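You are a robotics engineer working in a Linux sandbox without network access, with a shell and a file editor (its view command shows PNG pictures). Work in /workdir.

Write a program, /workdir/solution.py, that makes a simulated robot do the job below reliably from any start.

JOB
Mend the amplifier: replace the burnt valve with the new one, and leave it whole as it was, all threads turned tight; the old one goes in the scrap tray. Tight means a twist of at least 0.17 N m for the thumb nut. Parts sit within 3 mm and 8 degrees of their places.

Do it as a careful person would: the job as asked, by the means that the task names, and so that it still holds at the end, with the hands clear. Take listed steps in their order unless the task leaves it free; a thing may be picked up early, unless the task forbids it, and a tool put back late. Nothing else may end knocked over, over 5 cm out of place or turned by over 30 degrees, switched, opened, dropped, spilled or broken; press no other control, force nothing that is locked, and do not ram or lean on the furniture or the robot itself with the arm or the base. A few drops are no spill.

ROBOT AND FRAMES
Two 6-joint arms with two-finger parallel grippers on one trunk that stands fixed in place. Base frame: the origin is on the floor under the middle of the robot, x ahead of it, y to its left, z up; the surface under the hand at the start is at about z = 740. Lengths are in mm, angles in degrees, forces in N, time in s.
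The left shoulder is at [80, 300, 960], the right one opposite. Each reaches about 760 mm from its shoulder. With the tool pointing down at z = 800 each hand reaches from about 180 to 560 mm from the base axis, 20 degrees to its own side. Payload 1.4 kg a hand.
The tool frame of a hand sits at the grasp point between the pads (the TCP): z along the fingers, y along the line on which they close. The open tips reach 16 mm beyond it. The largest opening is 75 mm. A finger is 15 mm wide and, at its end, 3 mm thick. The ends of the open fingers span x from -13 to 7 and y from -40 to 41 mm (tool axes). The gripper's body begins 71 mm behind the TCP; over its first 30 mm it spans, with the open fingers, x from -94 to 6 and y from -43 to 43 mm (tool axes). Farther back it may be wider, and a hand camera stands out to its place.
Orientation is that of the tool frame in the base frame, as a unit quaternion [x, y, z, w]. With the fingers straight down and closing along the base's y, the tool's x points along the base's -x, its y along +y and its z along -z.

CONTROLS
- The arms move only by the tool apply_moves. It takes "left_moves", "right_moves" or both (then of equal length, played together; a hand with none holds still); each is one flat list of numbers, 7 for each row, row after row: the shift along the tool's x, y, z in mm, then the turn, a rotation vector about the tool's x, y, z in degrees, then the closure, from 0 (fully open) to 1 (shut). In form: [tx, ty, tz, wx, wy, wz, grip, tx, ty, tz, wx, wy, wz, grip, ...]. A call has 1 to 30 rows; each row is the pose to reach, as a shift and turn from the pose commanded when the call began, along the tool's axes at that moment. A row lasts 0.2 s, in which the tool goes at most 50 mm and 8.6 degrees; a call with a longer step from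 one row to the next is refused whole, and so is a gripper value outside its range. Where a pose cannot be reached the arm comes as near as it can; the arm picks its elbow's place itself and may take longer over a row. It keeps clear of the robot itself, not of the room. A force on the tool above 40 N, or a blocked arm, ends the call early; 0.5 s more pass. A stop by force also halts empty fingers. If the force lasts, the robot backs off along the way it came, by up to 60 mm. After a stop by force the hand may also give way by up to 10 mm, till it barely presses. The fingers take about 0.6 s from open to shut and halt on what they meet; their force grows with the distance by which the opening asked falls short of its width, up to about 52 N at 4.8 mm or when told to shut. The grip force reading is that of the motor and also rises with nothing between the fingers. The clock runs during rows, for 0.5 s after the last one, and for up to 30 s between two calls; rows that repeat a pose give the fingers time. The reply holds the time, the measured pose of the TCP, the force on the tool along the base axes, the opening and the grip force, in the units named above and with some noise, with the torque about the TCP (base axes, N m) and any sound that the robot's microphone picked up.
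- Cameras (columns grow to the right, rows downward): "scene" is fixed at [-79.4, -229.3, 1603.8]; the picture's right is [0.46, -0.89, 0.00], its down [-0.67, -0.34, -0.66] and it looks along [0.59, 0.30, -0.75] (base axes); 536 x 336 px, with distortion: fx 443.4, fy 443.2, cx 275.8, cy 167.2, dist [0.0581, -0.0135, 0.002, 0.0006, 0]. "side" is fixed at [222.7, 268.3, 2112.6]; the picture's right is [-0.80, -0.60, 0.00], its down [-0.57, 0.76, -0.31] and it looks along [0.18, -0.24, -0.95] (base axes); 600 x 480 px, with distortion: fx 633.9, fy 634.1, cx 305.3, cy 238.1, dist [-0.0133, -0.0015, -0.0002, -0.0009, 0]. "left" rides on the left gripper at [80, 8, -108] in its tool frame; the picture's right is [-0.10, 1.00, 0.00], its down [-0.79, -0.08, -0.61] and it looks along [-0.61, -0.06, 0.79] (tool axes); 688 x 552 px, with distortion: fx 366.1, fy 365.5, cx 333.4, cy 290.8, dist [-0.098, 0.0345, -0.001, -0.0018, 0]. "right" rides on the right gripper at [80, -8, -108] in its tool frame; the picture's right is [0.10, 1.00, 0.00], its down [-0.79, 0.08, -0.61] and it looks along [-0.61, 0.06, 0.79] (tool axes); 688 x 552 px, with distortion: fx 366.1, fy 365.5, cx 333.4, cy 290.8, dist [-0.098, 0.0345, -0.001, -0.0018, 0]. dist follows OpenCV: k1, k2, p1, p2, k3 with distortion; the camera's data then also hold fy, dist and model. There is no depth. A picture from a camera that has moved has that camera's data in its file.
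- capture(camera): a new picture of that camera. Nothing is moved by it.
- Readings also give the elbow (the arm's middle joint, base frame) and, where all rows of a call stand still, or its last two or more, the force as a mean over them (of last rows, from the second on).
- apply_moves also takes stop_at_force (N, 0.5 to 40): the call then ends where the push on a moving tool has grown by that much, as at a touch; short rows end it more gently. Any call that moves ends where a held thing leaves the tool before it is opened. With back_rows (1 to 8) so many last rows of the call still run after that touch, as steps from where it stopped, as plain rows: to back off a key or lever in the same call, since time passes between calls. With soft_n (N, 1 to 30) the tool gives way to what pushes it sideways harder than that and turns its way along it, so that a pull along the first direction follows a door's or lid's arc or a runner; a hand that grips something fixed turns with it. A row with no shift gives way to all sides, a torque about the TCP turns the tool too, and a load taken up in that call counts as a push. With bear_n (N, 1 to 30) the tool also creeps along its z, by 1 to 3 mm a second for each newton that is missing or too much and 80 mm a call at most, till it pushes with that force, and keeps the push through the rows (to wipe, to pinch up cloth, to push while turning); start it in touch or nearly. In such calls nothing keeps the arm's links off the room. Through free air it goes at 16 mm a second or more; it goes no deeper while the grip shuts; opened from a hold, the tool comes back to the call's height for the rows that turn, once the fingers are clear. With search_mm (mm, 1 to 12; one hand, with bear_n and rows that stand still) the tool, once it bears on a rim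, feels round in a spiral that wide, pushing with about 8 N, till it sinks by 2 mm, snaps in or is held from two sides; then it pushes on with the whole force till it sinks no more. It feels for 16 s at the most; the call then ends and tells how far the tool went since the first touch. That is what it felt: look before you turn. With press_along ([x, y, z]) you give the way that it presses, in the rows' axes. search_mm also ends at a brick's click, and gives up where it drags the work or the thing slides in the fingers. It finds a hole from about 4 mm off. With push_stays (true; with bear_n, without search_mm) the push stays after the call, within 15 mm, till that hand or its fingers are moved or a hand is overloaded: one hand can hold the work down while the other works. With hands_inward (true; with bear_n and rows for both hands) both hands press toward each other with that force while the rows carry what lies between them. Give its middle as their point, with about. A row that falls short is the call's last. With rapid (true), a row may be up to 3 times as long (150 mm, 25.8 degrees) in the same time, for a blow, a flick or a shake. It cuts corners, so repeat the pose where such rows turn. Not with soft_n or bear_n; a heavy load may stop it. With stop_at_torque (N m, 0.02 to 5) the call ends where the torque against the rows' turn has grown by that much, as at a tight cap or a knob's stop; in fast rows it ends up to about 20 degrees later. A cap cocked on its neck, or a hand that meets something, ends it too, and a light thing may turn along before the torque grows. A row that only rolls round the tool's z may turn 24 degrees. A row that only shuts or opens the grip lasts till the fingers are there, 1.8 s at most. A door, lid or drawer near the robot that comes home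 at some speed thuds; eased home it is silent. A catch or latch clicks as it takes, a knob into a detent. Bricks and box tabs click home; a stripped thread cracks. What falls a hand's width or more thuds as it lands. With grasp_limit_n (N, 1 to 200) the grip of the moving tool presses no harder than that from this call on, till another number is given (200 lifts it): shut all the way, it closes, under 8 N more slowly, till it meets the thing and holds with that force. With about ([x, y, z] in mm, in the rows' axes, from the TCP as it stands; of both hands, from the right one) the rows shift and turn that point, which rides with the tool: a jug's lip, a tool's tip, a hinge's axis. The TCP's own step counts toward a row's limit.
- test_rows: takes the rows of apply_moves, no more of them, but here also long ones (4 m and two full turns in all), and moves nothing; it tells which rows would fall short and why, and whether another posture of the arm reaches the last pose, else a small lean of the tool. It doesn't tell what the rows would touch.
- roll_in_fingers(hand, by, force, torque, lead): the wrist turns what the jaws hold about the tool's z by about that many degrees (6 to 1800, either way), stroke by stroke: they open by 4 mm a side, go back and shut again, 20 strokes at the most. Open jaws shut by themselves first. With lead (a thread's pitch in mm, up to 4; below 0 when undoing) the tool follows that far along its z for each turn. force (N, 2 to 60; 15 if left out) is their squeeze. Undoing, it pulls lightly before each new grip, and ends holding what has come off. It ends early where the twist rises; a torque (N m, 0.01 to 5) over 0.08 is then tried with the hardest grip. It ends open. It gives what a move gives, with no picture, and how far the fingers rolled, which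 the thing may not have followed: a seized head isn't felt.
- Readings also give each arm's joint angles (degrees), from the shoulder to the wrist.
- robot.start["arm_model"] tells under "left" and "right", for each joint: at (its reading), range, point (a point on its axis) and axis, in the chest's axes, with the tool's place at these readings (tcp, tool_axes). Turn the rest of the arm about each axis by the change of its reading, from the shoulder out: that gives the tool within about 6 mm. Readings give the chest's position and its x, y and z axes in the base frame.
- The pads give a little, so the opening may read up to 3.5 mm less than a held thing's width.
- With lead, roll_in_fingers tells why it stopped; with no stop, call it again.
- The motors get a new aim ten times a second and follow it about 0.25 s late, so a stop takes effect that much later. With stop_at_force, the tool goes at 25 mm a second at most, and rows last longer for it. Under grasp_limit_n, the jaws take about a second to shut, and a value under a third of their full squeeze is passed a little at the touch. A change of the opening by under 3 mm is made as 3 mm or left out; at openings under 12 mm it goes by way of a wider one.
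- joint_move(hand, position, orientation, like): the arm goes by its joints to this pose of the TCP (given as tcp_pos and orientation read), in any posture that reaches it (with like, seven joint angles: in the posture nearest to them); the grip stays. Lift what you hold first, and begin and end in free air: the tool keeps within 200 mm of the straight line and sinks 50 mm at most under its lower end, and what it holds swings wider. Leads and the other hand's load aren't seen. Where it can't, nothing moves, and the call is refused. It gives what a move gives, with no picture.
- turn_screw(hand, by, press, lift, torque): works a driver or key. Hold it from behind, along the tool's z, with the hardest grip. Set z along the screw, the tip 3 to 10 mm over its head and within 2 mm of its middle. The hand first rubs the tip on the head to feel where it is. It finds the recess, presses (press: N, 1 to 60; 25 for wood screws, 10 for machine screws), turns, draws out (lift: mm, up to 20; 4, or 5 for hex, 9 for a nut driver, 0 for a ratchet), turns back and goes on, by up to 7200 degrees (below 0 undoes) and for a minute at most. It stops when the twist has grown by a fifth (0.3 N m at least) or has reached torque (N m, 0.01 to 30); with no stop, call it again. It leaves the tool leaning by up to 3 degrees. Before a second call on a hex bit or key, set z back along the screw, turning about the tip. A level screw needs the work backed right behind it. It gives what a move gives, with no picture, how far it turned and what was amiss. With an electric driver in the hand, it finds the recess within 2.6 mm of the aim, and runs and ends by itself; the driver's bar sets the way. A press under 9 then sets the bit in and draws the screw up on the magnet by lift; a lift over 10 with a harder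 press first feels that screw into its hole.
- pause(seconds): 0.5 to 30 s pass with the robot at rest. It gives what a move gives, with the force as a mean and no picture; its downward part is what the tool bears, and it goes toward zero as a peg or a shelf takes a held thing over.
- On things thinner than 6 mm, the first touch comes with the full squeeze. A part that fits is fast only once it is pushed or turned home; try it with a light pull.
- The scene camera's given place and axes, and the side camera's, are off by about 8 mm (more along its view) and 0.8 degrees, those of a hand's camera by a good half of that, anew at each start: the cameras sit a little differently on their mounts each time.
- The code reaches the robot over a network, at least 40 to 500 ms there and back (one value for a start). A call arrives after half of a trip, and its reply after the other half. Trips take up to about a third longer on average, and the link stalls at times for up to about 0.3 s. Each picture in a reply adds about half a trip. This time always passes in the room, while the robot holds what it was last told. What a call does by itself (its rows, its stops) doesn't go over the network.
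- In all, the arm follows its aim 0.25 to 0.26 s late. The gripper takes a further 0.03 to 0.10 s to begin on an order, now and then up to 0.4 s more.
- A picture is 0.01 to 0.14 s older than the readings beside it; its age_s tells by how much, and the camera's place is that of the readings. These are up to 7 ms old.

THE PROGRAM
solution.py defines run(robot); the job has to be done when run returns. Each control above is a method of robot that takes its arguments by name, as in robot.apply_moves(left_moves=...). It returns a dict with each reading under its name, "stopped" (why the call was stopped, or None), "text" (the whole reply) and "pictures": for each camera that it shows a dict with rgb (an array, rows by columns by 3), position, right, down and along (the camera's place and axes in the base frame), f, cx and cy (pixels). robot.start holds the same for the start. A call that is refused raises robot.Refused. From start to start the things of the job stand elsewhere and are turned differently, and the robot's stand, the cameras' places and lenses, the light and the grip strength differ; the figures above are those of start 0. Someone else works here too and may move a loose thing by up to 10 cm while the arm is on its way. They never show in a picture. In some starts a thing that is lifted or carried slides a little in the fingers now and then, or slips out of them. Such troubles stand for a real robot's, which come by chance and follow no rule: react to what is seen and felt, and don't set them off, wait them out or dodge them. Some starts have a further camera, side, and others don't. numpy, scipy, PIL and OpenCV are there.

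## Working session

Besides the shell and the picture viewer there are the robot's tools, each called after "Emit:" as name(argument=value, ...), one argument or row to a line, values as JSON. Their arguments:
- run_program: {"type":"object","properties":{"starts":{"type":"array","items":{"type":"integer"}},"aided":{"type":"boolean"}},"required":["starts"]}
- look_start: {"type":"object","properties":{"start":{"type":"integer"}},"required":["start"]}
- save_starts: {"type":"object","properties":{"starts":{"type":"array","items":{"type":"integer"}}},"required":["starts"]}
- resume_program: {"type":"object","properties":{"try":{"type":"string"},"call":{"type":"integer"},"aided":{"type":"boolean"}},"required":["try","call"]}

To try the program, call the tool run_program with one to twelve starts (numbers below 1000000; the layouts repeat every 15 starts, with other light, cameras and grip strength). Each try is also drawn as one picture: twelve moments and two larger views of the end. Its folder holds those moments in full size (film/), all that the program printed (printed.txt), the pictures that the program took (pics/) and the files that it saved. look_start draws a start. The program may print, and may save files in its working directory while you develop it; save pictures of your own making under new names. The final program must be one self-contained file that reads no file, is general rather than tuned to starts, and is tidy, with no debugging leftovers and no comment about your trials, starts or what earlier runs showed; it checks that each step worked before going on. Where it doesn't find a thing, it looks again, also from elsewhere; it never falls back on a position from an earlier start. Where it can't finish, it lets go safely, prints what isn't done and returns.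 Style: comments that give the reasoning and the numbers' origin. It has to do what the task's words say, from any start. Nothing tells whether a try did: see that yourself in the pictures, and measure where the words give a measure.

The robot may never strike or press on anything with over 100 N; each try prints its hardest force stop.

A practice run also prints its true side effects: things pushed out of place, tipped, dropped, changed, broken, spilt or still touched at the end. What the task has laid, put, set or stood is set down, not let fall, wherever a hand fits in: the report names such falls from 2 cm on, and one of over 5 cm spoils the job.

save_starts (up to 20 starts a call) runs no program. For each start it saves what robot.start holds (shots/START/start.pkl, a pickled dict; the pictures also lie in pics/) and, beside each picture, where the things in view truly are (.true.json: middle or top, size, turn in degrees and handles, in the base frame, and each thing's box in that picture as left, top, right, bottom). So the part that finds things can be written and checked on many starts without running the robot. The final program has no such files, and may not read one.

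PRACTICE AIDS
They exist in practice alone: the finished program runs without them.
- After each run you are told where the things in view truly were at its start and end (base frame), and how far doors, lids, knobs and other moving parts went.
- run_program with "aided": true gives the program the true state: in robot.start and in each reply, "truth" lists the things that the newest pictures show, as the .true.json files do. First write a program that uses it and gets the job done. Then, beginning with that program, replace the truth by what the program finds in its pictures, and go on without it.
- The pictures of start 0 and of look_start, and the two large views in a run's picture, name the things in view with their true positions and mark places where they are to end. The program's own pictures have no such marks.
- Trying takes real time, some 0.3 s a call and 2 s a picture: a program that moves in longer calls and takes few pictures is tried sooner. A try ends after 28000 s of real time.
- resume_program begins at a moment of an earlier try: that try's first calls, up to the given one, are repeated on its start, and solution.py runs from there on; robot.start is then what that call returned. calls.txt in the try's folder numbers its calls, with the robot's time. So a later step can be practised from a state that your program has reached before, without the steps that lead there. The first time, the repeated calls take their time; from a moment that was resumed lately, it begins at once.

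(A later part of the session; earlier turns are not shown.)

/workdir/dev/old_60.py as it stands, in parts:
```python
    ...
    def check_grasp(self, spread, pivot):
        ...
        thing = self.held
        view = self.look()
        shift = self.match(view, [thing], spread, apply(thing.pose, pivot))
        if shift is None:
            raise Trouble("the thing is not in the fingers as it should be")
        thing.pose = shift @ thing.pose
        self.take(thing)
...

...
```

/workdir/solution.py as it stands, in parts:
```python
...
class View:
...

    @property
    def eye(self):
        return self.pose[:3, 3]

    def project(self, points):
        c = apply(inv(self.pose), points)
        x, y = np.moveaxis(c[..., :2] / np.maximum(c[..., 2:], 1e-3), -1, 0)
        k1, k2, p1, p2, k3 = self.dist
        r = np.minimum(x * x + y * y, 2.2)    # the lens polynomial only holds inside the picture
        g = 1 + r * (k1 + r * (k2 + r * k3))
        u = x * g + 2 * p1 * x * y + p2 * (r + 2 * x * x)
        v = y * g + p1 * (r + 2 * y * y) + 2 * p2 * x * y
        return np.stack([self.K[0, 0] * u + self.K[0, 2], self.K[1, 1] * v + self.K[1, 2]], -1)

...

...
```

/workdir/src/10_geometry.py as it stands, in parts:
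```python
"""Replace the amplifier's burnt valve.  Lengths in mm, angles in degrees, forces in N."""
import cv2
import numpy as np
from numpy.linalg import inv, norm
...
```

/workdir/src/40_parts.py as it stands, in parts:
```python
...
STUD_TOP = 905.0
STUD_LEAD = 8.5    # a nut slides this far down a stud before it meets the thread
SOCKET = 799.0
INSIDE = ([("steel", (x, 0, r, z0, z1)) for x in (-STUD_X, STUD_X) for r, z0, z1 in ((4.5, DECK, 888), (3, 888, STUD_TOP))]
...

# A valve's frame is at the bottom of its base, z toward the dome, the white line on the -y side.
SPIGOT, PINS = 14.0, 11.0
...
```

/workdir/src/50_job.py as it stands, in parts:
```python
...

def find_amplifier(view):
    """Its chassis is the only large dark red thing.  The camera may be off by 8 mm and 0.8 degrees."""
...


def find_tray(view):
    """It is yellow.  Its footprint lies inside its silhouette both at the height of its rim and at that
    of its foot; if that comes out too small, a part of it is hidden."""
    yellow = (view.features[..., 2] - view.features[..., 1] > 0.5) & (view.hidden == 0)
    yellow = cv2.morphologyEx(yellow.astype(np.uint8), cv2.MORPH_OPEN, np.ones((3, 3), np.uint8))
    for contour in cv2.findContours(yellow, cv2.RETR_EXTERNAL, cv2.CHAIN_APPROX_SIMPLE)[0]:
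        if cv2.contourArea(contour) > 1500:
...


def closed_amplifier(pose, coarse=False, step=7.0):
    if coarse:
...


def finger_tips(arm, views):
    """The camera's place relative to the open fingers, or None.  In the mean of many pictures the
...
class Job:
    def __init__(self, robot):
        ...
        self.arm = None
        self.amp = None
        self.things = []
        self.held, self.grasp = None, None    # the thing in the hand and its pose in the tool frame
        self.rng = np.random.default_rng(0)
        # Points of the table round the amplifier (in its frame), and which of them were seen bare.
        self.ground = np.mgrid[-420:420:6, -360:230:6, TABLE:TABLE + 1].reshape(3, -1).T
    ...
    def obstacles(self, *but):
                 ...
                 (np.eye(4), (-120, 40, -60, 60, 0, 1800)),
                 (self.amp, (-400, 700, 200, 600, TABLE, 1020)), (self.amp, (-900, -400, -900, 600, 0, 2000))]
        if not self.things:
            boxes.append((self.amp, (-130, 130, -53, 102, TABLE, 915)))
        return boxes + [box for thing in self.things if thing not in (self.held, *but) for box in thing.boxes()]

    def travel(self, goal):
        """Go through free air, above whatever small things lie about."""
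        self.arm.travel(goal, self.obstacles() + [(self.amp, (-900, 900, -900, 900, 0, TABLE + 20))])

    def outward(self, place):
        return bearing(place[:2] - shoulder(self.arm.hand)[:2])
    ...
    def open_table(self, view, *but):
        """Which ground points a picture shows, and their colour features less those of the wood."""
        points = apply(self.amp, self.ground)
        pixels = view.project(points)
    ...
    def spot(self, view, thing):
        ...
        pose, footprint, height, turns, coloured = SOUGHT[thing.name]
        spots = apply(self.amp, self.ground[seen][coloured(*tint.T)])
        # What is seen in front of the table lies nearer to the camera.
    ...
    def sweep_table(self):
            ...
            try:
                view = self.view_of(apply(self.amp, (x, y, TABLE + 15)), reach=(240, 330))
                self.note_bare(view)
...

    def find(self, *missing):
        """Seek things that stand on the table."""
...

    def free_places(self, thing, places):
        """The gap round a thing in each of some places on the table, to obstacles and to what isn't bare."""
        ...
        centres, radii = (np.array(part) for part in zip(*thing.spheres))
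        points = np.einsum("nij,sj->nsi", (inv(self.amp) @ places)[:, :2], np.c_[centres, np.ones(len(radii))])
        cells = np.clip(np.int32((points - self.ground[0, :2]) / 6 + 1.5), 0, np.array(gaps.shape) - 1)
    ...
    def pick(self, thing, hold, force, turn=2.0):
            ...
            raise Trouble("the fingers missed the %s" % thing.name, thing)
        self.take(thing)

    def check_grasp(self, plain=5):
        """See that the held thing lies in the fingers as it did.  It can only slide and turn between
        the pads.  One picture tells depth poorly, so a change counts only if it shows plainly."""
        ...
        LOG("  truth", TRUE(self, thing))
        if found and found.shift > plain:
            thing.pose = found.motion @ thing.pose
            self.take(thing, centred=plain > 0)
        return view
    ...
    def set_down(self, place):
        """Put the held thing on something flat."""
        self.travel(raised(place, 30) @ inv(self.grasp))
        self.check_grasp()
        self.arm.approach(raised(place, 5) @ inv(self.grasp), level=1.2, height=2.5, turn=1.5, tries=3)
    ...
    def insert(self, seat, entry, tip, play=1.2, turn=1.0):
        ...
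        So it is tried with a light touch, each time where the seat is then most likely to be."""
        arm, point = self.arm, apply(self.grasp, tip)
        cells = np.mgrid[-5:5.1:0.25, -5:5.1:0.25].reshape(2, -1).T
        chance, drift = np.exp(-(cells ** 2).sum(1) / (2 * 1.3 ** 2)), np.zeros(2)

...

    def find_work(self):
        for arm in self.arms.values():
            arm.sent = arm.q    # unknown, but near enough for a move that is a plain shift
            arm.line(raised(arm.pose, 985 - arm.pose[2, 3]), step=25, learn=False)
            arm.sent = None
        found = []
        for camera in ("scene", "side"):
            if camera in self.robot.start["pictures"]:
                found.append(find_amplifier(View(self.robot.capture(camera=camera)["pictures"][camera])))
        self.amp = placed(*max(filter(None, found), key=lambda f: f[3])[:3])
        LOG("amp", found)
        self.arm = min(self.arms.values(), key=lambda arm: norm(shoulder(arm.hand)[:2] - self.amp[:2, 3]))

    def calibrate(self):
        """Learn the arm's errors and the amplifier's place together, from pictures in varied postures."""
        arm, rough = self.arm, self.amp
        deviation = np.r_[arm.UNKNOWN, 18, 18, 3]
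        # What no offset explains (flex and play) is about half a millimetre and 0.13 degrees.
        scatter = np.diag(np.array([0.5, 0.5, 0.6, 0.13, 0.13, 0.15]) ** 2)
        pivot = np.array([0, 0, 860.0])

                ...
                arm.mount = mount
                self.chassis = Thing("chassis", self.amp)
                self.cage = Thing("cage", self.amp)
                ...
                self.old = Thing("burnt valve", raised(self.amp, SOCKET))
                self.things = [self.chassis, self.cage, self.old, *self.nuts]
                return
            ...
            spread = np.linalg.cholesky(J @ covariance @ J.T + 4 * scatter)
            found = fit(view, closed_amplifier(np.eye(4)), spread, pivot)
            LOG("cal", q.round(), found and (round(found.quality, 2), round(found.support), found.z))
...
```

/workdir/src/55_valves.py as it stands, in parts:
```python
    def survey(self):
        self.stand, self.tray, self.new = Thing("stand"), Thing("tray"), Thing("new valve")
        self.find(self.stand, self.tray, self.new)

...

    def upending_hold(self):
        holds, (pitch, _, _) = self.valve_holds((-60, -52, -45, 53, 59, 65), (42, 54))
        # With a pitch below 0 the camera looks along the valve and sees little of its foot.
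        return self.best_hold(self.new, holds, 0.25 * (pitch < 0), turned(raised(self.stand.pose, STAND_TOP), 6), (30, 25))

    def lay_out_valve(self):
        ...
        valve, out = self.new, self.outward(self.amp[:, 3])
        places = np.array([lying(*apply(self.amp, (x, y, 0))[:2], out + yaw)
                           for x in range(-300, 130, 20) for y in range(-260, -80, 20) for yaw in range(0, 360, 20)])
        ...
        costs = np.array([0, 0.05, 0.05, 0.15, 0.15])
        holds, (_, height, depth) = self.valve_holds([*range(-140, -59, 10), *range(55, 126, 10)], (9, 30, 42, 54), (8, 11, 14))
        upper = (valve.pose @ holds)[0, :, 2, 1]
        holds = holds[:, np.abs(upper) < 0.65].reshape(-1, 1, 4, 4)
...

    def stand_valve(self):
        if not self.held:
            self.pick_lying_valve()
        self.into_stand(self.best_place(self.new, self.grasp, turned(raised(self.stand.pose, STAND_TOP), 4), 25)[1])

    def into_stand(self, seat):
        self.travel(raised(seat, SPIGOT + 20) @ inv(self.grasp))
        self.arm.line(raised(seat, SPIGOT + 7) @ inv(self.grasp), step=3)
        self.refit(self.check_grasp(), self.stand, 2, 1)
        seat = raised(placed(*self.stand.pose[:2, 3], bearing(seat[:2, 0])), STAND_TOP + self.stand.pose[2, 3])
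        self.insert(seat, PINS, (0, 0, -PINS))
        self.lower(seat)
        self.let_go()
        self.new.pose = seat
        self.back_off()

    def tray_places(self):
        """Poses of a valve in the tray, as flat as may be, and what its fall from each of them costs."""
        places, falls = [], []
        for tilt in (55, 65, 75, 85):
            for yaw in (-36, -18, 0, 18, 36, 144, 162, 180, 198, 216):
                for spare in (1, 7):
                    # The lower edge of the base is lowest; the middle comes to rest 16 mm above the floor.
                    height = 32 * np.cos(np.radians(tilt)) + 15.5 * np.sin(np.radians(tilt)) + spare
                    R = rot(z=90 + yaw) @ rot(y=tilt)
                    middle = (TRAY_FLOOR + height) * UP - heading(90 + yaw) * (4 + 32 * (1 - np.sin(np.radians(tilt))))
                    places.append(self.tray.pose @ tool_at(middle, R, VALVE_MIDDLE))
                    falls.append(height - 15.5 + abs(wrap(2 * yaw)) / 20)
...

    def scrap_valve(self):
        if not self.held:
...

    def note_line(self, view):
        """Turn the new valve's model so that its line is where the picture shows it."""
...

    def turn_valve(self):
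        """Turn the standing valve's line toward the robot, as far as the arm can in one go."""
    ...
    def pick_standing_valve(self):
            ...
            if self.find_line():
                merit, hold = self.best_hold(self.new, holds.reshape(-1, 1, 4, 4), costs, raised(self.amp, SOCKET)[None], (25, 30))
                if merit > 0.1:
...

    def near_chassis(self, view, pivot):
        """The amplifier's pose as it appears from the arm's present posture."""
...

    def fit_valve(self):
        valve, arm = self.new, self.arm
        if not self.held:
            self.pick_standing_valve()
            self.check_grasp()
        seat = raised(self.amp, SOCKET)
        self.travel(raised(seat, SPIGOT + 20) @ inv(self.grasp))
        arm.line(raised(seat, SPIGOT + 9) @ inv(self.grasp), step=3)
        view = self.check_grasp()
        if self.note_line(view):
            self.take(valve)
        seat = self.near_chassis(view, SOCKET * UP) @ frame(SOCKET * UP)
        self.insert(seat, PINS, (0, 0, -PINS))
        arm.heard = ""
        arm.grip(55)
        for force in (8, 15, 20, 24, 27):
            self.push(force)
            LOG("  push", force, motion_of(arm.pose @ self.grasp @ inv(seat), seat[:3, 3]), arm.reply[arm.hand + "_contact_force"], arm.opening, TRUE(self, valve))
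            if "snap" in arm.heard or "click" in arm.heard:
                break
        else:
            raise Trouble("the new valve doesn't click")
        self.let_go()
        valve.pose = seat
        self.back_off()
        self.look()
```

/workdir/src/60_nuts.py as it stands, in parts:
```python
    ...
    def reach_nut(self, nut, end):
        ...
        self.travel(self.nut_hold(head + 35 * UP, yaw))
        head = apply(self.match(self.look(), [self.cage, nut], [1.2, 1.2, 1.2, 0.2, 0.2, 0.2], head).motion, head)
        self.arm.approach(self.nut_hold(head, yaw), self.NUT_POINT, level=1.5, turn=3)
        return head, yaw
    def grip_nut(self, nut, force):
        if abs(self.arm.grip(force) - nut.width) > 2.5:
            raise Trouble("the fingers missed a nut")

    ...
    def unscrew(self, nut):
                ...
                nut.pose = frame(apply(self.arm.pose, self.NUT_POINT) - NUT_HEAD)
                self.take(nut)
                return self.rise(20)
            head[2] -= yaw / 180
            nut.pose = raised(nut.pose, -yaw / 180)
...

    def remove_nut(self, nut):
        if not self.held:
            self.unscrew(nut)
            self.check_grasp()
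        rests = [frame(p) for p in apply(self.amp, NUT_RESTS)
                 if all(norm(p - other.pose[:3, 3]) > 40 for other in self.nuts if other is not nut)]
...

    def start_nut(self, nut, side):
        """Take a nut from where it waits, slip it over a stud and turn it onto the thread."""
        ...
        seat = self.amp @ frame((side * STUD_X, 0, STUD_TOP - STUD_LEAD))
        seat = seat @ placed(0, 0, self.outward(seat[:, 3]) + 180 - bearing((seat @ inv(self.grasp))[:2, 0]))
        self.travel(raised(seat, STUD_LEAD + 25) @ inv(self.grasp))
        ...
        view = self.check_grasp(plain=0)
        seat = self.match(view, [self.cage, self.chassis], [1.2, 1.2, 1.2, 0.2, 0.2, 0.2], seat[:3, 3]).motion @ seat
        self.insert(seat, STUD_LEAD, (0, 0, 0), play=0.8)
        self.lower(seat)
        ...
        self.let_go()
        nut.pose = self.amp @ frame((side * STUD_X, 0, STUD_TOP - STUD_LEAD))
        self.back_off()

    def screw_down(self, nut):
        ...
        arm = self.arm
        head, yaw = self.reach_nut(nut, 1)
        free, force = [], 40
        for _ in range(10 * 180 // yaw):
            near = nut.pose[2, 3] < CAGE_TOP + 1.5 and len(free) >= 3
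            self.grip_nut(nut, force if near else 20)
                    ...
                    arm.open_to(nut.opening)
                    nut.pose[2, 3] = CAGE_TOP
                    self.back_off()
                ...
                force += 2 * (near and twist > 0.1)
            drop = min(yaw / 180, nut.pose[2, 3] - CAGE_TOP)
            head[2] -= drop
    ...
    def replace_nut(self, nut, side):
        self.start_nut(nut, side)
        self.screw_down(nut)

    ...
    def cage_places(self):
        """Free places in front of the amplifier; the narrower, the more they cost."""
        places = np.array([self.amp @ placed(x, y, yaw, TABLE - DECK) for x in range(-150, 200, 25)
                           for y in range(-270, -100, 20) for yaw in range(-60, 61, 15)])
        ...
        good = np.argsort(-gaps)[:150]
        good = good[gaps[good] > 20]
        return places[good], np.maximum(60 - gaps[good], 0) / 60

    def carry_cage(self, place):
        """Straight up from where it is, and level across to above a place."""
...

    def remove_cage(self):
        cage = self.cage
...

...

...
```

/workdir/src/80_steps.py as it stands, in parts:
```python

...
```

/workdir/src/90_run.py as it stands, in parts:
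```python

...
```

```bash
cd /workdir; python - <<'E'
def sub(f,a,b):
    s=open(f).read();assert s.count(a)==1,(f,a,s.count(a));open(f,'w').write(s.replace(a,b))
def cut(f,a,b,new):
    s=open(f).read();i=s.index(a);j=s.index(b,i) if b else len(s);open(f,'w').write(s[:i]+new+s[j:])
J='src/50_job.py'
cut(J,'def find_amplifier(','def find_tray(','''def find_amplifier(view, solids):
    """Its chassis is the only large dark red thing.  The camera may be off by 8 mm and 0.8 degrees."""
    f = view.features
    red = (f[..., 1] - 0.9 * f[..., 2] > 0.35) & (view.hidden == 0)
    red = cv2.morphologyEx(red.astype(np.uint8), cv2.MORPH_OPEN, np.ones((2, 2), np.uint8))
    if not red.any():
        return None
    found = search(view, view.at_height(np.argwhere(red)[:, ::-1], DECK - 10),
                   lambda *place: [Body(solids, placed(*place), 7.0)], (-135, 135, -43, 107), 0.08,
                   range(0, 360, 6), 7.0, [8, 8, 8, 0.8, 0.8, 3])
    return found if found and found[3] > 0.22 else None


def yellow(view):
    return (view.features[..., 2] - view.features[..., 1] > 0.5) & (view.hidden == 0)


''')
sub(J,'''    yellow = (view.features[..., 2] - view.features[..., 1] > 0.5) & (view.hidden == 0)
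    yellow = cv2.morphologyEx(yellow.astype(np.uint8), cv2.MORPH_OPEN, np.ones((3, 3), np.uint8))
    for contour in cv2.findContours(yellow,''','''    mask = cv2.morphologyEx(yellow(view).astype(np.uint8), cv2.MORPH_OPEN, np.ones((3, 3), np.uint8))
    for contour in cv2.findContours(mask,''')
cut(J,'def closed_amplifier(','def finger_tips(','')
sub('src/40_parts.py','''# A valve's frame is''','''CLOSED = CHASSIS + CAGE + [("brass", (x, 0, 11.85, CAGE_TOP + 5.5, CAGE_TOP + 13.7)) for x in (-STUD_X, STUD_X)]

# A valve's frame is''')
sub(J,'found = fit(view, closed_amplifier(np.eye(4)), spread, pivot)','found = fit(view, [Body(CLOSED + SLOTS)], spread, pivot)')
sub(J,'''        self.amp = None
        self.things = []
''','''        self.amp, self.room = None, None      # the amplifier's pose: now, and as it was first found
        self.things = []                      # those whose place is known
        self.chassis, self.cage, self.stand, self.tray = map(Thing, ("chassis", "cage", "stand", "tray"))
        self.old, self.new, *self.nuts = map(Thing, ("burnt valve", "new valve", "nut", "nut"))
''')
sub(J,'''(self.amp, (-400, 700, 200, 600, TABLE, 1020)), (self.amp, (-900, -400, -900, 600, 0, 2000))]
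        if not self.things:
            boxes.append((self.amp, (-130, 130, -53, 102, TABLE, 915)))
''','''(self.room, (-400, 700, 200, 600, TABLE, 1020)), (self.room, (-900, -400, -900, 600, 0, 2000))]
        if not self.things:
            boxes.append((self.amp, (-130, 130, -53, 102, TABLE, 915)))
        elif self.cage not in self.things:
            boxes.append((self.room, (-900, 900, -900, 900, 0, TABLE + 128)))
''')
sub(J,'[(self.amp, (-900, 900, -900, 900, 0, TABLE + 20))]','[(self.room, (-900, 900, -900, 900, 0, TABLE + 20))]')
sub(J,'points = apply(self.amp, self.ground)','points = apply(self.room, self.ground)')
sub(J,'spots = apply(self.amp, self.ground[seen]','spots = apply(self.room, self.ground[seen]')
sub(J,'(inv(self.amp) @ places)[:, :2]','(inv(self.room) @ places)[:, :2]')
sub(J,'view = self.view_of(apply(self.amp, (x, y, TABLE + 15)), reach=(240, 330))','view = self.view_of(apply(self.room, (x, y, TABLE + 15)), reach=(240, 330))')
cut(J,'    def find(self','    def free_places(','''    def forget(self, thing):
        self.things = [other for other in self.things if other is not thing]

    def find(self, *missing):
        """Seek things all over the table."""
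        for view in self.sweep_table():
            for thing in missing:
                if thing not in self.things and (pose := self.spot(view, thing)) is not None:
                    thing.pose = pose
                    self.things.append(thing)
            if all(thing in self.things for thing in missing):
                return
        raise Trouble("the %s is nowhere to be seen" % next(t.name for t in missing if t not in self.things))

    def locate(self, thing):
        """Measure from near where a loose thing is now; it may have been moved or have fallen."""
        for _ in range(4):
            expected = apply(thing.pose, thing.middle)
            if thing not in self.things:
                expected[2] = TABLE + 15
            view = self.view_of(expected, thing, (200, 280))
            self.forget(thing)
            if (pose := self.spot(view, thing)) is None:
                self.find(thing)
                continue
            thing.pose = pose
            self.things.append(thing)
            if norm((apply(pose, thing.middle) - expected)[:2]) < 25:
                return
        raise Trouble("the %s can't be made out" % thing.name)

    def on_amplifier(self, thing):
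        return box_distance(apply(thing.pose, thing.middle), self.amp, (-130, 130, -38, 102, DECK, 930)) < 0

    def shift_amplifier(self, pose):
        """Correct its pose, and that of all that is on it."""
        for thing in self.things:
            if thing is not self.held and self.on_amplifier(thing):
                thing.pose = pose @ inv(self.amp) @ thing.pose
        self.amp = pose

    def near_chassis(self, view, pivot):
        """The amplifier's pose as it appears from the arm's present posture."""
        things = [self.cage, self.chassis] if self.seated(self.cage, self.amp) else [self.chassis]
        if not (found := self.match(view, things, [1.5, 1.5, 1.2, 0.2, 0.2, 0.3], apply(self.amp, pivot))):
            raise Trouble("the amplifier is not where it should be", self.chassis)
        return found.motion @ self.amp

    def locate_amplifier(self):
        view = self.view_of(apply(self.amp, (0, 20, 925)), reach=(150, 230))
        found = find_amplifier(view, CHASSIS + (CAGE if self.seated(self.cage, self.amp) else INSIDE))
        LOG("  amp again", found, self.amp[:2, 3])
        if found and norm(found[:2] - self.amp[:2, 3]) > 6:
            self.shift_amplifier(placed(*found[:3]))
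        self.shift_amplifier(self.near_chassis(view, (0, 0, 850)))

    def seated(self, thing, seat):
        """Is it known to stand in or on this seat, in whatever turn?"""
        off = apply(inv(seat), thing.pose[:3, 3])
        return (thing in self.things and thing is not self.held and between(thing.pose[:3, 2], UP) < 10
                and norm(off[:2]) < 6 and abs(off[2]) < 16)

''')
sub(J,'''        self.take(thing)

    def check_grasp''','''        self.take(thing)
        self.seats = [thing.pose]

    def check_grasp''')
sub(J,'''        self.rng = np.random.default_rng(0)
''','''        self.seats = []                       # where it came from and where it is going
        self.rng = np.random.default_rng(0)
''')
sub(J,'''        arm, point = self.arm, apply(self.grasp, tip)
''','''        arm, point = self.arm, apply(self.grasp, tip)
        self.seats.append(seat)
''')
sub(J,'''        """Put the held thing on something flat."""
''','''        """Put the held thing on something flat."""
        self.seats.append(place)
''')
cut(J,'    def find_work(','    def calibrate(','''    def find_work(self):
        """The amplifier's rough place, from the fixed cameras or else from those of the hands."""
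        for arm in self.arms.values():
            arm.sent = arm.q    # unknown, but near enough for a move that is a plain shift
            arm.line(raised(arm.pose, 985 - arm.pose[2, 3]), step=25, learn=False)
            arm.sent = None
        fixed = [camera for camera in self.robot.start["pictures"] if camera not in SIDE]
        found = [find_amplifier(View(self.robot.capture(camera=camera)["pictures"][camera]), CLOSED) for camera in fixed]
        for arm in self.arms.values():
            for yaw in (0, -35, -70):
                if not any(found):
                    arm.line(frame((280, 300 * SIDE[arm.hand], 1010), attitude(yaw * SIDE[arm.hand], 45)), step=25)
                    found.append(find_amplifier(arm.look(), CLOSED))
        LOG("amp", found)
        if not any(found):
            raise Trouble("the amplifier is nowhere to be seen")
        self.amp = self.room = placed(*max(filter(None, found), key=lambda f: f[3])[:3])
        self.arm = min(self.arms.values(), key=lambda arm: norm(shoulder(arm.hand)[:2] - self.amp[:2, 3]))

''')
cut(J,'''                self.chassis = Thing("chassis", self.amp)''','''                self.things = [self.chassis''','''                self.room = self.chassis.pose = self.cage.pose = self.amp
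                self.old.pose = self.socket
                for nut, side in zip(self.nuts, (1, -1)):
                    nut.pose = self.stud(side)
''')
sub(J,'''    def outward(self, place):''','''    @property
    def socket(self):
        return raised(self.amp, SOCKET)

    @property
    def hole(self):
        """That of the block in which a valve can stand."""
        return raised(self.stand.pose, STAND_TOP)

    def stud(self, side):
        return self.amp @ frame((side * STUD_X, 0, CAGE_TOP))

    def outward(self, place):''')

V='src/55_valves.py'
sub(V,'''        self.stand, self.tray, self.new = Thing("stand"), Thing("tray"), Thing("new valve")
''','')
sub(V,'turned(raised(self.stand.pose, STAND_TOP), 6), (30, 25))','turned(self.hole, 6), (30, 25))')
sub(V,'''    def upending_hold(self):''','''    def lying_holds(self, valve):
        """Grips from above on a valve that lies on the table, and their costs."""
        holds, (_, height, depth) = self.valve_holds([*range(-140, -59, 10), *range(55, 126, 10)], (9, 30, 42, 54), (8, 11, 14))
        holds = holds[:, np.abs((valve.pose @ holds)[0, :, 2, 1]) < 0.65].reshape(-1, 1, 4, 4)
        return holds, np.repeat((depth - 8) / 25 + np.abs(height - 30) / 200, len(holds) // len(depth))

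    def upending_hold(self):''')
cut(V,'''        holds, (_, height, depth) = self.valve_holds([*range(-140, -59, 10), *range(55, 126, 10)], (9, 30, 42, 54), (8, 11, 14))
        upper''','        if merit < -0.9','''        merit, hold = self.best_hold(valve, *self.lying_holds(valve), places, (30, 30), costs) if len(good) else (-9, None)
''')
sub(V,'*apply(self.amp, (x, y, 0))[:2]','*apply(self.room, (x, y, 0))[:2]')
cut(V,'    def stand_valve(','    def tray_places(','''    def stand_valve(self):
        valve = self.new
        if self.seated(valve, self.hole):
            return self.refit(self.view_of(apply(valve.pose, valve.middle), valve, worth=self.aslant(valve)), valve, 2, 0)
        if self.held and self.best_place(valve, self.grasp, turned(self.hole, 4), 25)[0] < -0.5:
            self.put_down()
        if not self.held:
            self.pick_lying_valve()
        seat = self.best_place(valve, self.grasp, turned(self.hole, 4), 25)[1]
        self.travel(raised(seat, SPIGOT + 20) @ inv(self.grasp))
        self.arm.line(raised(seat, SPIGOT + 7) @ inv(self.grasp), step=3)
        self.refit(self.check_grasp(), self.stand, 2, 1)
        seat = frame(self.hole[:3, 3], seat[:3, :3])
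        self.insert(seat, PINS, (0, 0, -PINS))
        self.lower(seat)
        self.let_go()
        valve.pose = seat
        self.back_off()
        self.refit(self.look(), valve, 1, 0)
        self.unseen = np.ones(360, bool)

    @staticmethod
    def aslant(thing):
        """For view_of: from half above."""
        return lambda eyes: 90 - np.abs(np.degrees(np.arcsin(unit(eyes - thing.pose[:3, 3])[:, 2])) - 45)

''')
cut(V,'    def scrap_valve(','    def note_line(','''    def tray_is_filled(self):
        """A valve covers a quarter of the tray's yellow floor."""
        self.locate(self.tray)
        view = self.look()
        pixels = view.project(apply(self.tray.pose, np.mgrid[-34:35:2, -56:57:2, 755:756].reshape(3, -1).T))
        pixels = pixels[view.shows(pixels)]
        share = 1 - view.sample(yellow(view).astype(np.uint8), pixels).mean() if len(pixels) else 0
        LOG("  tray filled", share, len(pixels))
        SHOW("tray", view, None)
        return share > 0.13

    def scrap_valve(self):
        valve = self.old
        if self.seated(valve, self.socket):
            self.locate(self.tray)
            self.pull_valve()
        elif not self.held:
            if self.tray_is_filled():
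                return self.forget(valve)
            self.locate(valve)
            places, costs = self.tray_places()
            merit, hold = self.best_hold(valve, *self.lying_holds(valve), places, (30, 30), costs)
            if merit < -0.9:
                raise Trouble("no grip on the burnt valve")
            self.pick(valve, hold, 35)
            self.rise(30)
        places, costs = self.tray_places()
        place = self.best_place(valve, self.grasp, places, 30, costs)[1]
        LOG("  tray place", between(place[:3, 2], UP), apply(inv(self.tray.pose), apply(place, VALVE_MIDDLE)))
        self.set_down(place)
        LOG("  scrapped", TRUE(self, valve))
        self.forget(valve)
        if not self.tray_is_filled():
            raise Trouble("the burnt valve is not in the tray")

''')
cut(V,'    def note_line(','    def turn_valve(','''    def note_line(self, view, seen_pose):
        """Turn the new valve's model so that its line is where the picture shows it."""
        angle, shown = white_line(view, seen_pose)
        self.unseen &= ~shown
        if angle is not None:
            self.new.pose = self.new.pose @ placed(0, 0, angle)
            LOG("  line noted", TRUE(self, self.new))
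        return angle is not None

    def find_line(self):
        """Look at the standing valve from the sides that the arm can reach, till its line shows."""
        valve, seen = self.new, False
        if self.unseen.sum() < 20:
            self.unseen[:] = True
        for _ in range(4):
            def worth(eyes):
                gain = (sides_shown(valve.pose, eyes) & self.unseen).sum(1)
                return (gain >= 15) * (gain + self.aslant(valve)(eyes))
            try:
                view = self.view_of(apply(valve.pose, (0, 0, 15)), valve, (140, 200), worth)
            except Trouble:
                break
            if found := self.match(view, [valve], [2, 2, 1, 0.2, 0.2, 0], valve.pose[:3, 3]):
                valve.pose, seen = found.motion @ valve.pose, True
                if self.note_line(view, valve.pose):
                    self.unseen[:] = True
                    return True
        if not seen:
            self.unseen[:] = True
            raise Trouble("the new valve is not where it should be", valve)
        # Till it is seen, take it to be in the middle of the hidden side.
        angle = round(np.degrees(np.angle(self.unseen @ np.exp(1j * np.radians(np.arange(360))))))
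        valve.pose, self.unseen = valve.pose @ placed(0, 0, angle), np.roll(self.unseen, -angle)
        return False

''')
sub(V,'costs, raised(self.amp, SOCKET)[None], (25, 30))','costs, self.socket[None], (25, 30))')
cut(V,'    def near_chassis(',None,'''    def fit_valve(self):
        valve, arm = self.new, self.arm
        if self.held and self.best_place(valve, self.grasp, self.socket[None], 30)[0] < -0.5 or not (
                self.held or self.seated(valve, self.hole) or self.seated(valve, self.socket)):
            self.stand_valve()
        if not self.held:
            self.pick_standing_valve()
            self.check_grasp()
        self.travel(raised(self.socket, SPIGOT + 20) @ inv(self.grasp))
        arm.line(raised(self.socket, SPIGOT + 9) @ inv(self.grasp), step=3)
        view = self.check_grasp()
        if self.note_line(view, self.seen_pose):
            self.take(valve)
        seat = raised(self.near_chassis(view, SOCKET * UP), SOCKET)
        self.insert(seat, PINS, (0, 0, -PINS))
        # It clicks at about 20 N, and at that the glass creeps in any but the hardest grip.
        arm.heard = ""
        arm.grip(55)
        for force in (8, 15, 20, 24, 27):
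            self.push(force)
            LOG("  push", force, motion_of(arm.pose @ self.grasp @ inv(seat), seat[:3, 3]), arm.reply[arm.hand + "_contact_force"], arm.opening, TRUE(self, valve))
            if "snap" in arm.heard or "click" in arm.heard:
                break
        else:
            raise Trouble("the new valve doesn't click")
        self.let_go()
        valve.pose = seat
        self.back_off()
''')
sub(J,'''        if found and found.shift > plain:
            thing.pose = found.motion @ thing.pose
''','''        self.seen_pose = found.motion @ thing.pose if found else thing.pose
        if found and found.shift > plain:
            thing.pose = self.seen_pose
''')
sub(J,'''        self.rng = np.random.default_rng(0)
''','''        self.seen_pose = None                 # its pose as the last picture showed it
        self.unseen = np.ones(360, bool)      # degrees round the new valve where its line may yet be
        self.rng = np.random.default_rng(0)
''')

N='src/60_nuts.py'
sub(N,'''        head = apply(self.match(self.look(), [self.cage, nut], [1.2, 1.2, 1.2, 0.2, 0.2, 0.2], head).motion, head)
''','''        view = self.look()
        nut.pose = self.near_chassis(view, apply(inv(self.amp), head)) @ inv(self.amp) @ nut.pose
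        nut.pose = self.correction(view, [nut], [0.4, 0.4, 1, 0, 0, 0], head) @ nut.pose
        head = apply(nut.pose, NUT_HEAD)
''')
sub(N,'''raise Trouble("the fingers missed a nut")''','''raise Trouble("the fingers missed a nut")''')
sub(N,'''                self.take(nut)
                return self.rise(20)''','''                self.take(nut)
                self.seats = [nut.pose]
                return self.rise(20)''')
cut(N,'    def remove_nut(','    def start_nut(','''    def pick_nut(self, nut):
        if nut not in self.things:
            self.locate(nut)
        holds = turned(np.eye(4), 10) @ tool_at(NUT_HEAD, attitude(0, self.NUT_PITCH), self.NUT_POINT)
        self.pick(nut, holds[self.rate(nut.pose @ holds, nut, 30).argmax()], 40, turn=0)
        self.rise(25)

    def remove_nut(self, nut, side):
        if self.seated(nut, self.stud(side)):
            self.unscrew(nut)
        elif not self.held:
            self.pick_nut(nut)
        self.check_grasp()
        rests = [frame(p) for p in apply(self.amp, NUT_RESTS)
                 if all(norm(p - other.pose[:3, 3]) > 40 for other in self.nuts if other is not nut)]
        self.set_down(self.best_place(nut, self.grasp, turned(rests, 10), 30)[1])
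        self.refit(self.look(), nut, 2, 0)
        LOG("  parked", TRUE(self, nut))

''')
cut(N,'''        if not self.held:
            holds = turned(np.eye(4), 10)''','''        seat = seat @ placed''','''        if not self.held:
            self.pick_nut(nut)
        seat = raised(self.stud(side), THREAD)
''')
sub(N,'''        seat = self.match(view, [self.cage, self.chassis], [1.2, 1.2, 1.2, 0.2, 0.2, 0.2], seat[:3, 3]).motion @ seat
''','''        seat = self.near_chassis(view, (side * STUD_X, 0, STUD_TOP)) @ inv(self.amp) @ seat
''')
sub(N,'''        nut.pose = self.amp @ frame((side * STUD_X, 0, STUD_TOP - STUD_LEAD))
''','''        nut.pose = raised(self.stud(side), THREAD + end / 360)
''')
sub('src/40_parts.py','''STUD_LEAD = 8.5    # a nut slides this far down a stud before it meets the thread
''','''STUD_LEAD, THREAD = 8.5, 6.5    # a nut slides this far down a stud, and is then screwed down this far
''')
sub(N,'''        self.start_nut(nut, side)
        self.screw_down(nut)''','''        if not self.seated(nut, self.stud(side)):
            self.start_nut(nut, side)
        self.screw_down(nut)''')
sub(N,'''        head, yaw = self.reach_nut(nut, 1)
        free, force = [], 40
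''','''        head, yaw = self.reach_nut(nut, 1)
        free, force, down = [], 40, self.amp[2, 3] + CAGE_TOP
''')
sub(N,'near = nut.pose[2, 3] < CAGE_TOP + 1.5 and len(free) >= 3','near = nut.pose[2, 3] < down + 2 and len(free) >= 3')
sub(N,'nut.pose[2, 3] = CAGE_TOP','nut.pose = raised(nut.pose, down - nut.pose[2, 3])')
sub(N,'drop = min(yaw / 180, nut.pose[2, 3] - CAGE_TOP)','drop = min(yaw / 180, nut.pose[2, 3] - down)')
sub(N,'self.amp @ placed(x, y, yaw, TABLE - DECK)','self.room @ placed(x, y, yaw, TABLE - DECK)')
cut(N,'    def remove_cage(','    def replace_cage(','''    def remove_cage(self):
        cage, lifts = self.cage, (self.CAGE_LIFT, self.CAGE_LIFT + DECK - TABLE)
        if self.seated(cage, self.amp):
            self.note_bare(self.view_of(apply(self.room, (0, -190, TABLE)), reach=(260, 360)))
            places, costs = self.cage_places()
            merit, hold = self.best_hold(cage, *self.cage_holds(), places, lifts, costs)
            if merit < -0.9:
                raise Trouble("no grip on the cage")
            self.pick(cage, hold, 50, turn=0.6)
        elif not self.held:
            return self.locate(cage)
        places, costs = self.cage_places()
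        place = self.best_place(cage, self.grasp, places, lifts[1], costs)[1]
        LOG("  cage place", apply(inv(self.amp), place[:3, 3]), wrap(bearing(place[:2, 0]) - bearing(self.amp[:2, 0])))
        self.carry_cage(place)
        self.arm.line(raised(place, 30) @ inv(self.grasp), step=15, learn=False)
        self.set_down(place)
        self.refit(self.look(), cage, 2, 1)
        LOG("  parked", TRUE(self, cage))

''')
sub(N,'''        good = good[gaps[good] > 20]
''','''        good = good[gaps[good] > 20]
        if not len(good):
            raise Trouble("no room for the cage")
''')
cut(N,'    def replace_cage(',None,'''    def replace_cage(self):
        cage, arm = self.cage, self.arm
        if self.seated(cage, self.amp):
            return self.refit(self.view_of(apply(cage.pose, cage.middle), cage), cage, 1, 0.3)
        if not self.held:
            if cage not in self.things:
                self.locate(cage)
            lifts = self.CAGE_LIFT + DECK - TABLE, self.CAGE_LIFT
            merit, hold = self.best_hold(cage, *self.cage_holds(), self.amp[None], lifts)
            if merit < -0.9:
                raise Trouble("no grip on the cage")
            # The cage will hide the chassis, so measure that first, from where the hand is going to be.
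            arm.open_to(FULL_OPENING)
            self.travel(raised(self.amp, 25) @ hold)
            self.shift_amplifier(self.near_chassis(self.look(), (0, 0, 850)))
            self.pick(cage, hold, 50, turn=1)
        self.carry_cage(self.amp)
        self.check_grasp()
        entry = STUD_TOP - CAGE_TOP + 2
        arm.line(raised(self.amp, entry + 12) @ inv(self.grasp), step=6, learn=False)
        self.check_grasp(plain=0)
        self.insert(self.amp, entry, CAGE_TOP * UP, turn=0.35)
        self.lower(self.amp, 4, within=3)
        self.let_go()
        cage.pose = self.amp
        self.back_off()
        self.refit(self.look(), cage, 1, 0.3)
        cage.pose = self.amp
        LOG("  cage on", TRUE(self, cage))
''')
open('src/80_steps.py','w').write('''
    # -- when something goes wrong

    def recover(self, missing):
        """Get the hand free, and stop trusting the place of what has gone missing."""
        arm, thing = self.arm, self.held
        if thing and abs(arm.opening - thing.width) > 3.5:
            # If it slipped out over a seat, it is most likely back in that; the next grip will tell.
            thing.pose = arm.pose @ self.grasp
            below = [seat for seat in self.seats if norm((apply(seat, thing.middle) - apply(thing.pose, thing.middle))[:2]) < 6]
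            self.press(0)
            self.held, arm.load, missing = None, [], None if below else thing
            if below:
                thing.pose = below[-1]
        elif thing:
            # What doesn't follow a pull of 20 mm (8 N) is fast in a socket or on a thread.
            low = arm.pose
            self.press(-thing.weight)
            if slack(arm.joints_for(raised(low, 20))) > 0:
                self.rise(20, step=4)
                if arm.pose[2, 3] < low[2, 3] + 8:
                    self.let_go()
        if not self.held:
            arm.relax()
            arm.open_to(max(arm.opening, 36))
            self.back_off()
        if missing is self.chassis or missing is self.stand:
            if not self.held:
                self.locate_amplifier() if missing is self.chassis else self.locate(self.stand)
        elif missing and missing is not self.held:
            self.forget(missing)

    def put_down(self):
        """Leave the held thing on a free part of the table."""
        thing = self.held
        pose = lying if "valve" in thing.name else lambda *place: placed(*place, TABLE - DECK * (thing is self.cage) - TABLE * 0)
        places = np.array([pose(*apply(self.room, (x, y, 0))[:2], yaw)
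                           for x in range(-300, 130, 30) for y in range(-260, -80, 30) for yaw in range(0, 360, 20)])
        places = places[np.argsort(-self.free_places(thing, places))[:200]]
        if "valve" in thing.name:
            places = turned(places, 15)
        merit, place = self.best_place(thing, self.grasp, places, 30)
        if merit < -0.9:
            raise Trouble("no place for the %s" % thing.name)
        self.set_down(place)

    def clear_hand(self):
        if self.held:
            self.put_down()
        self.travel(frame((280, 300 * SIDE[self.arm.hand], 985), attitude(0, 10)))

    def steps(self):
        nuts = list(zip(self.nuts, (1, -1)))
        return [("finding the amplifier", self.find_work), ("measuring the arm", self.calibrate),
                ("finding the loose parts", self.survey), ("standing the new valve", self.stand_valve),
                *[("taking off a nut", partial(self.remove_nut, *nut)) for nut in nuts],
                ("taking off the cage", self.remove_cage), ("scrapping the burnt valve", self.scrap_valve),
                ("fitting the new valve", self.fit_valve), ("putting back the cage", self.replace_cage),
                *[("screwing on a nut", partial(self.replace_nut, *nut)) for nut in nuts],
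                ("clearing the hand", self.clear_hand)]

    def attempt(self, name, step, tries=6):
        """Each step can be begun anew from whatever state a failed try has left."""
        last = None
        for _ in range(tries):
            try:
                if last and self.arm:
                    self.recover(last.missing)
                step()
                return True
            except Trouble as trouble:
                last = trouble
                print("%s: %s" % (name, trouble))
        return False
'''.replace(" - TABLE * 0",""))
open('src/90_run.py','w').write('''

def run(robot):
    job = Job(robot)
    steps = job.steps()
    for number, (name, step) in enumerate(steps):
        if not job.attempt(name, step):
            print("NOT DONE: " + "; ".join(name for name, _ in steps[number:]))
            if job.arm:
                job.recover(None)
                job.attempt(*steps[-1])
            return
    print("The amplifier is mended.")
''')
sub('src/10_geometry.py','import cv2\n','from functools import partial\n\nimport cv2\n')
E
python build.py; python -m pyflakes solution.py 2>/dev/null | head; python build.py off 030_start12 0; cut -c1-200 off/log.txt | tail -12
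```

```text
[42 98s] EVENT slide new valve [ 3.6 -6.5  1.2] z 786.0 tilt 100 92
[43 98s]   match new valve (0.4, 60, array([-0.15, -0.53,  2.03, -0.45,  0.39, -0.84]), 1.3)
[43 98s]   truth ([304.0, 380.0, 787.0], array([ 6. , -3.6,  1. ]), 'tilt', 92, 91.0, 'yaw', -5.0, -51.6)
[45 102s]   settle 0 [ 0.63  1.    1.63 -0.02 -0.23  0.12]
[46 104s]   lower [-0.53 -0.87 -0.39  0.01  0.24 -0.12] [0.3, -0.1, 6.5] ([302.0, 376.0, 756.0], array([ 6.1, -5.4,  1.2]), 'tilt', 92, 91.6, 'yaw', -12.0, -54.0)
[51 111s]   spot new valve (array([-194.58, -118.63]), 131, np.float64(0.31))
[51 111s]   hold new valve 0.67 (array([-8.1 ,  0.  , 55.57]), array([ 0.91,  0.  , -0.42]))
[54 115s]   match new valve (0.29, 78, array([ 1.33, -1.78,  0.11, -0.01,  0.01,  0.42]), 3.6)
[58 123s] EVENT moved new valve [306. 372. 755.] [309. 373. 782.] -42.0 -43.0 since 57 hand [310. 384. 789.]
[59 123s] replay differs capture apply_moves
[59 123s] replay ends
[59 123s] real time 24.36
```

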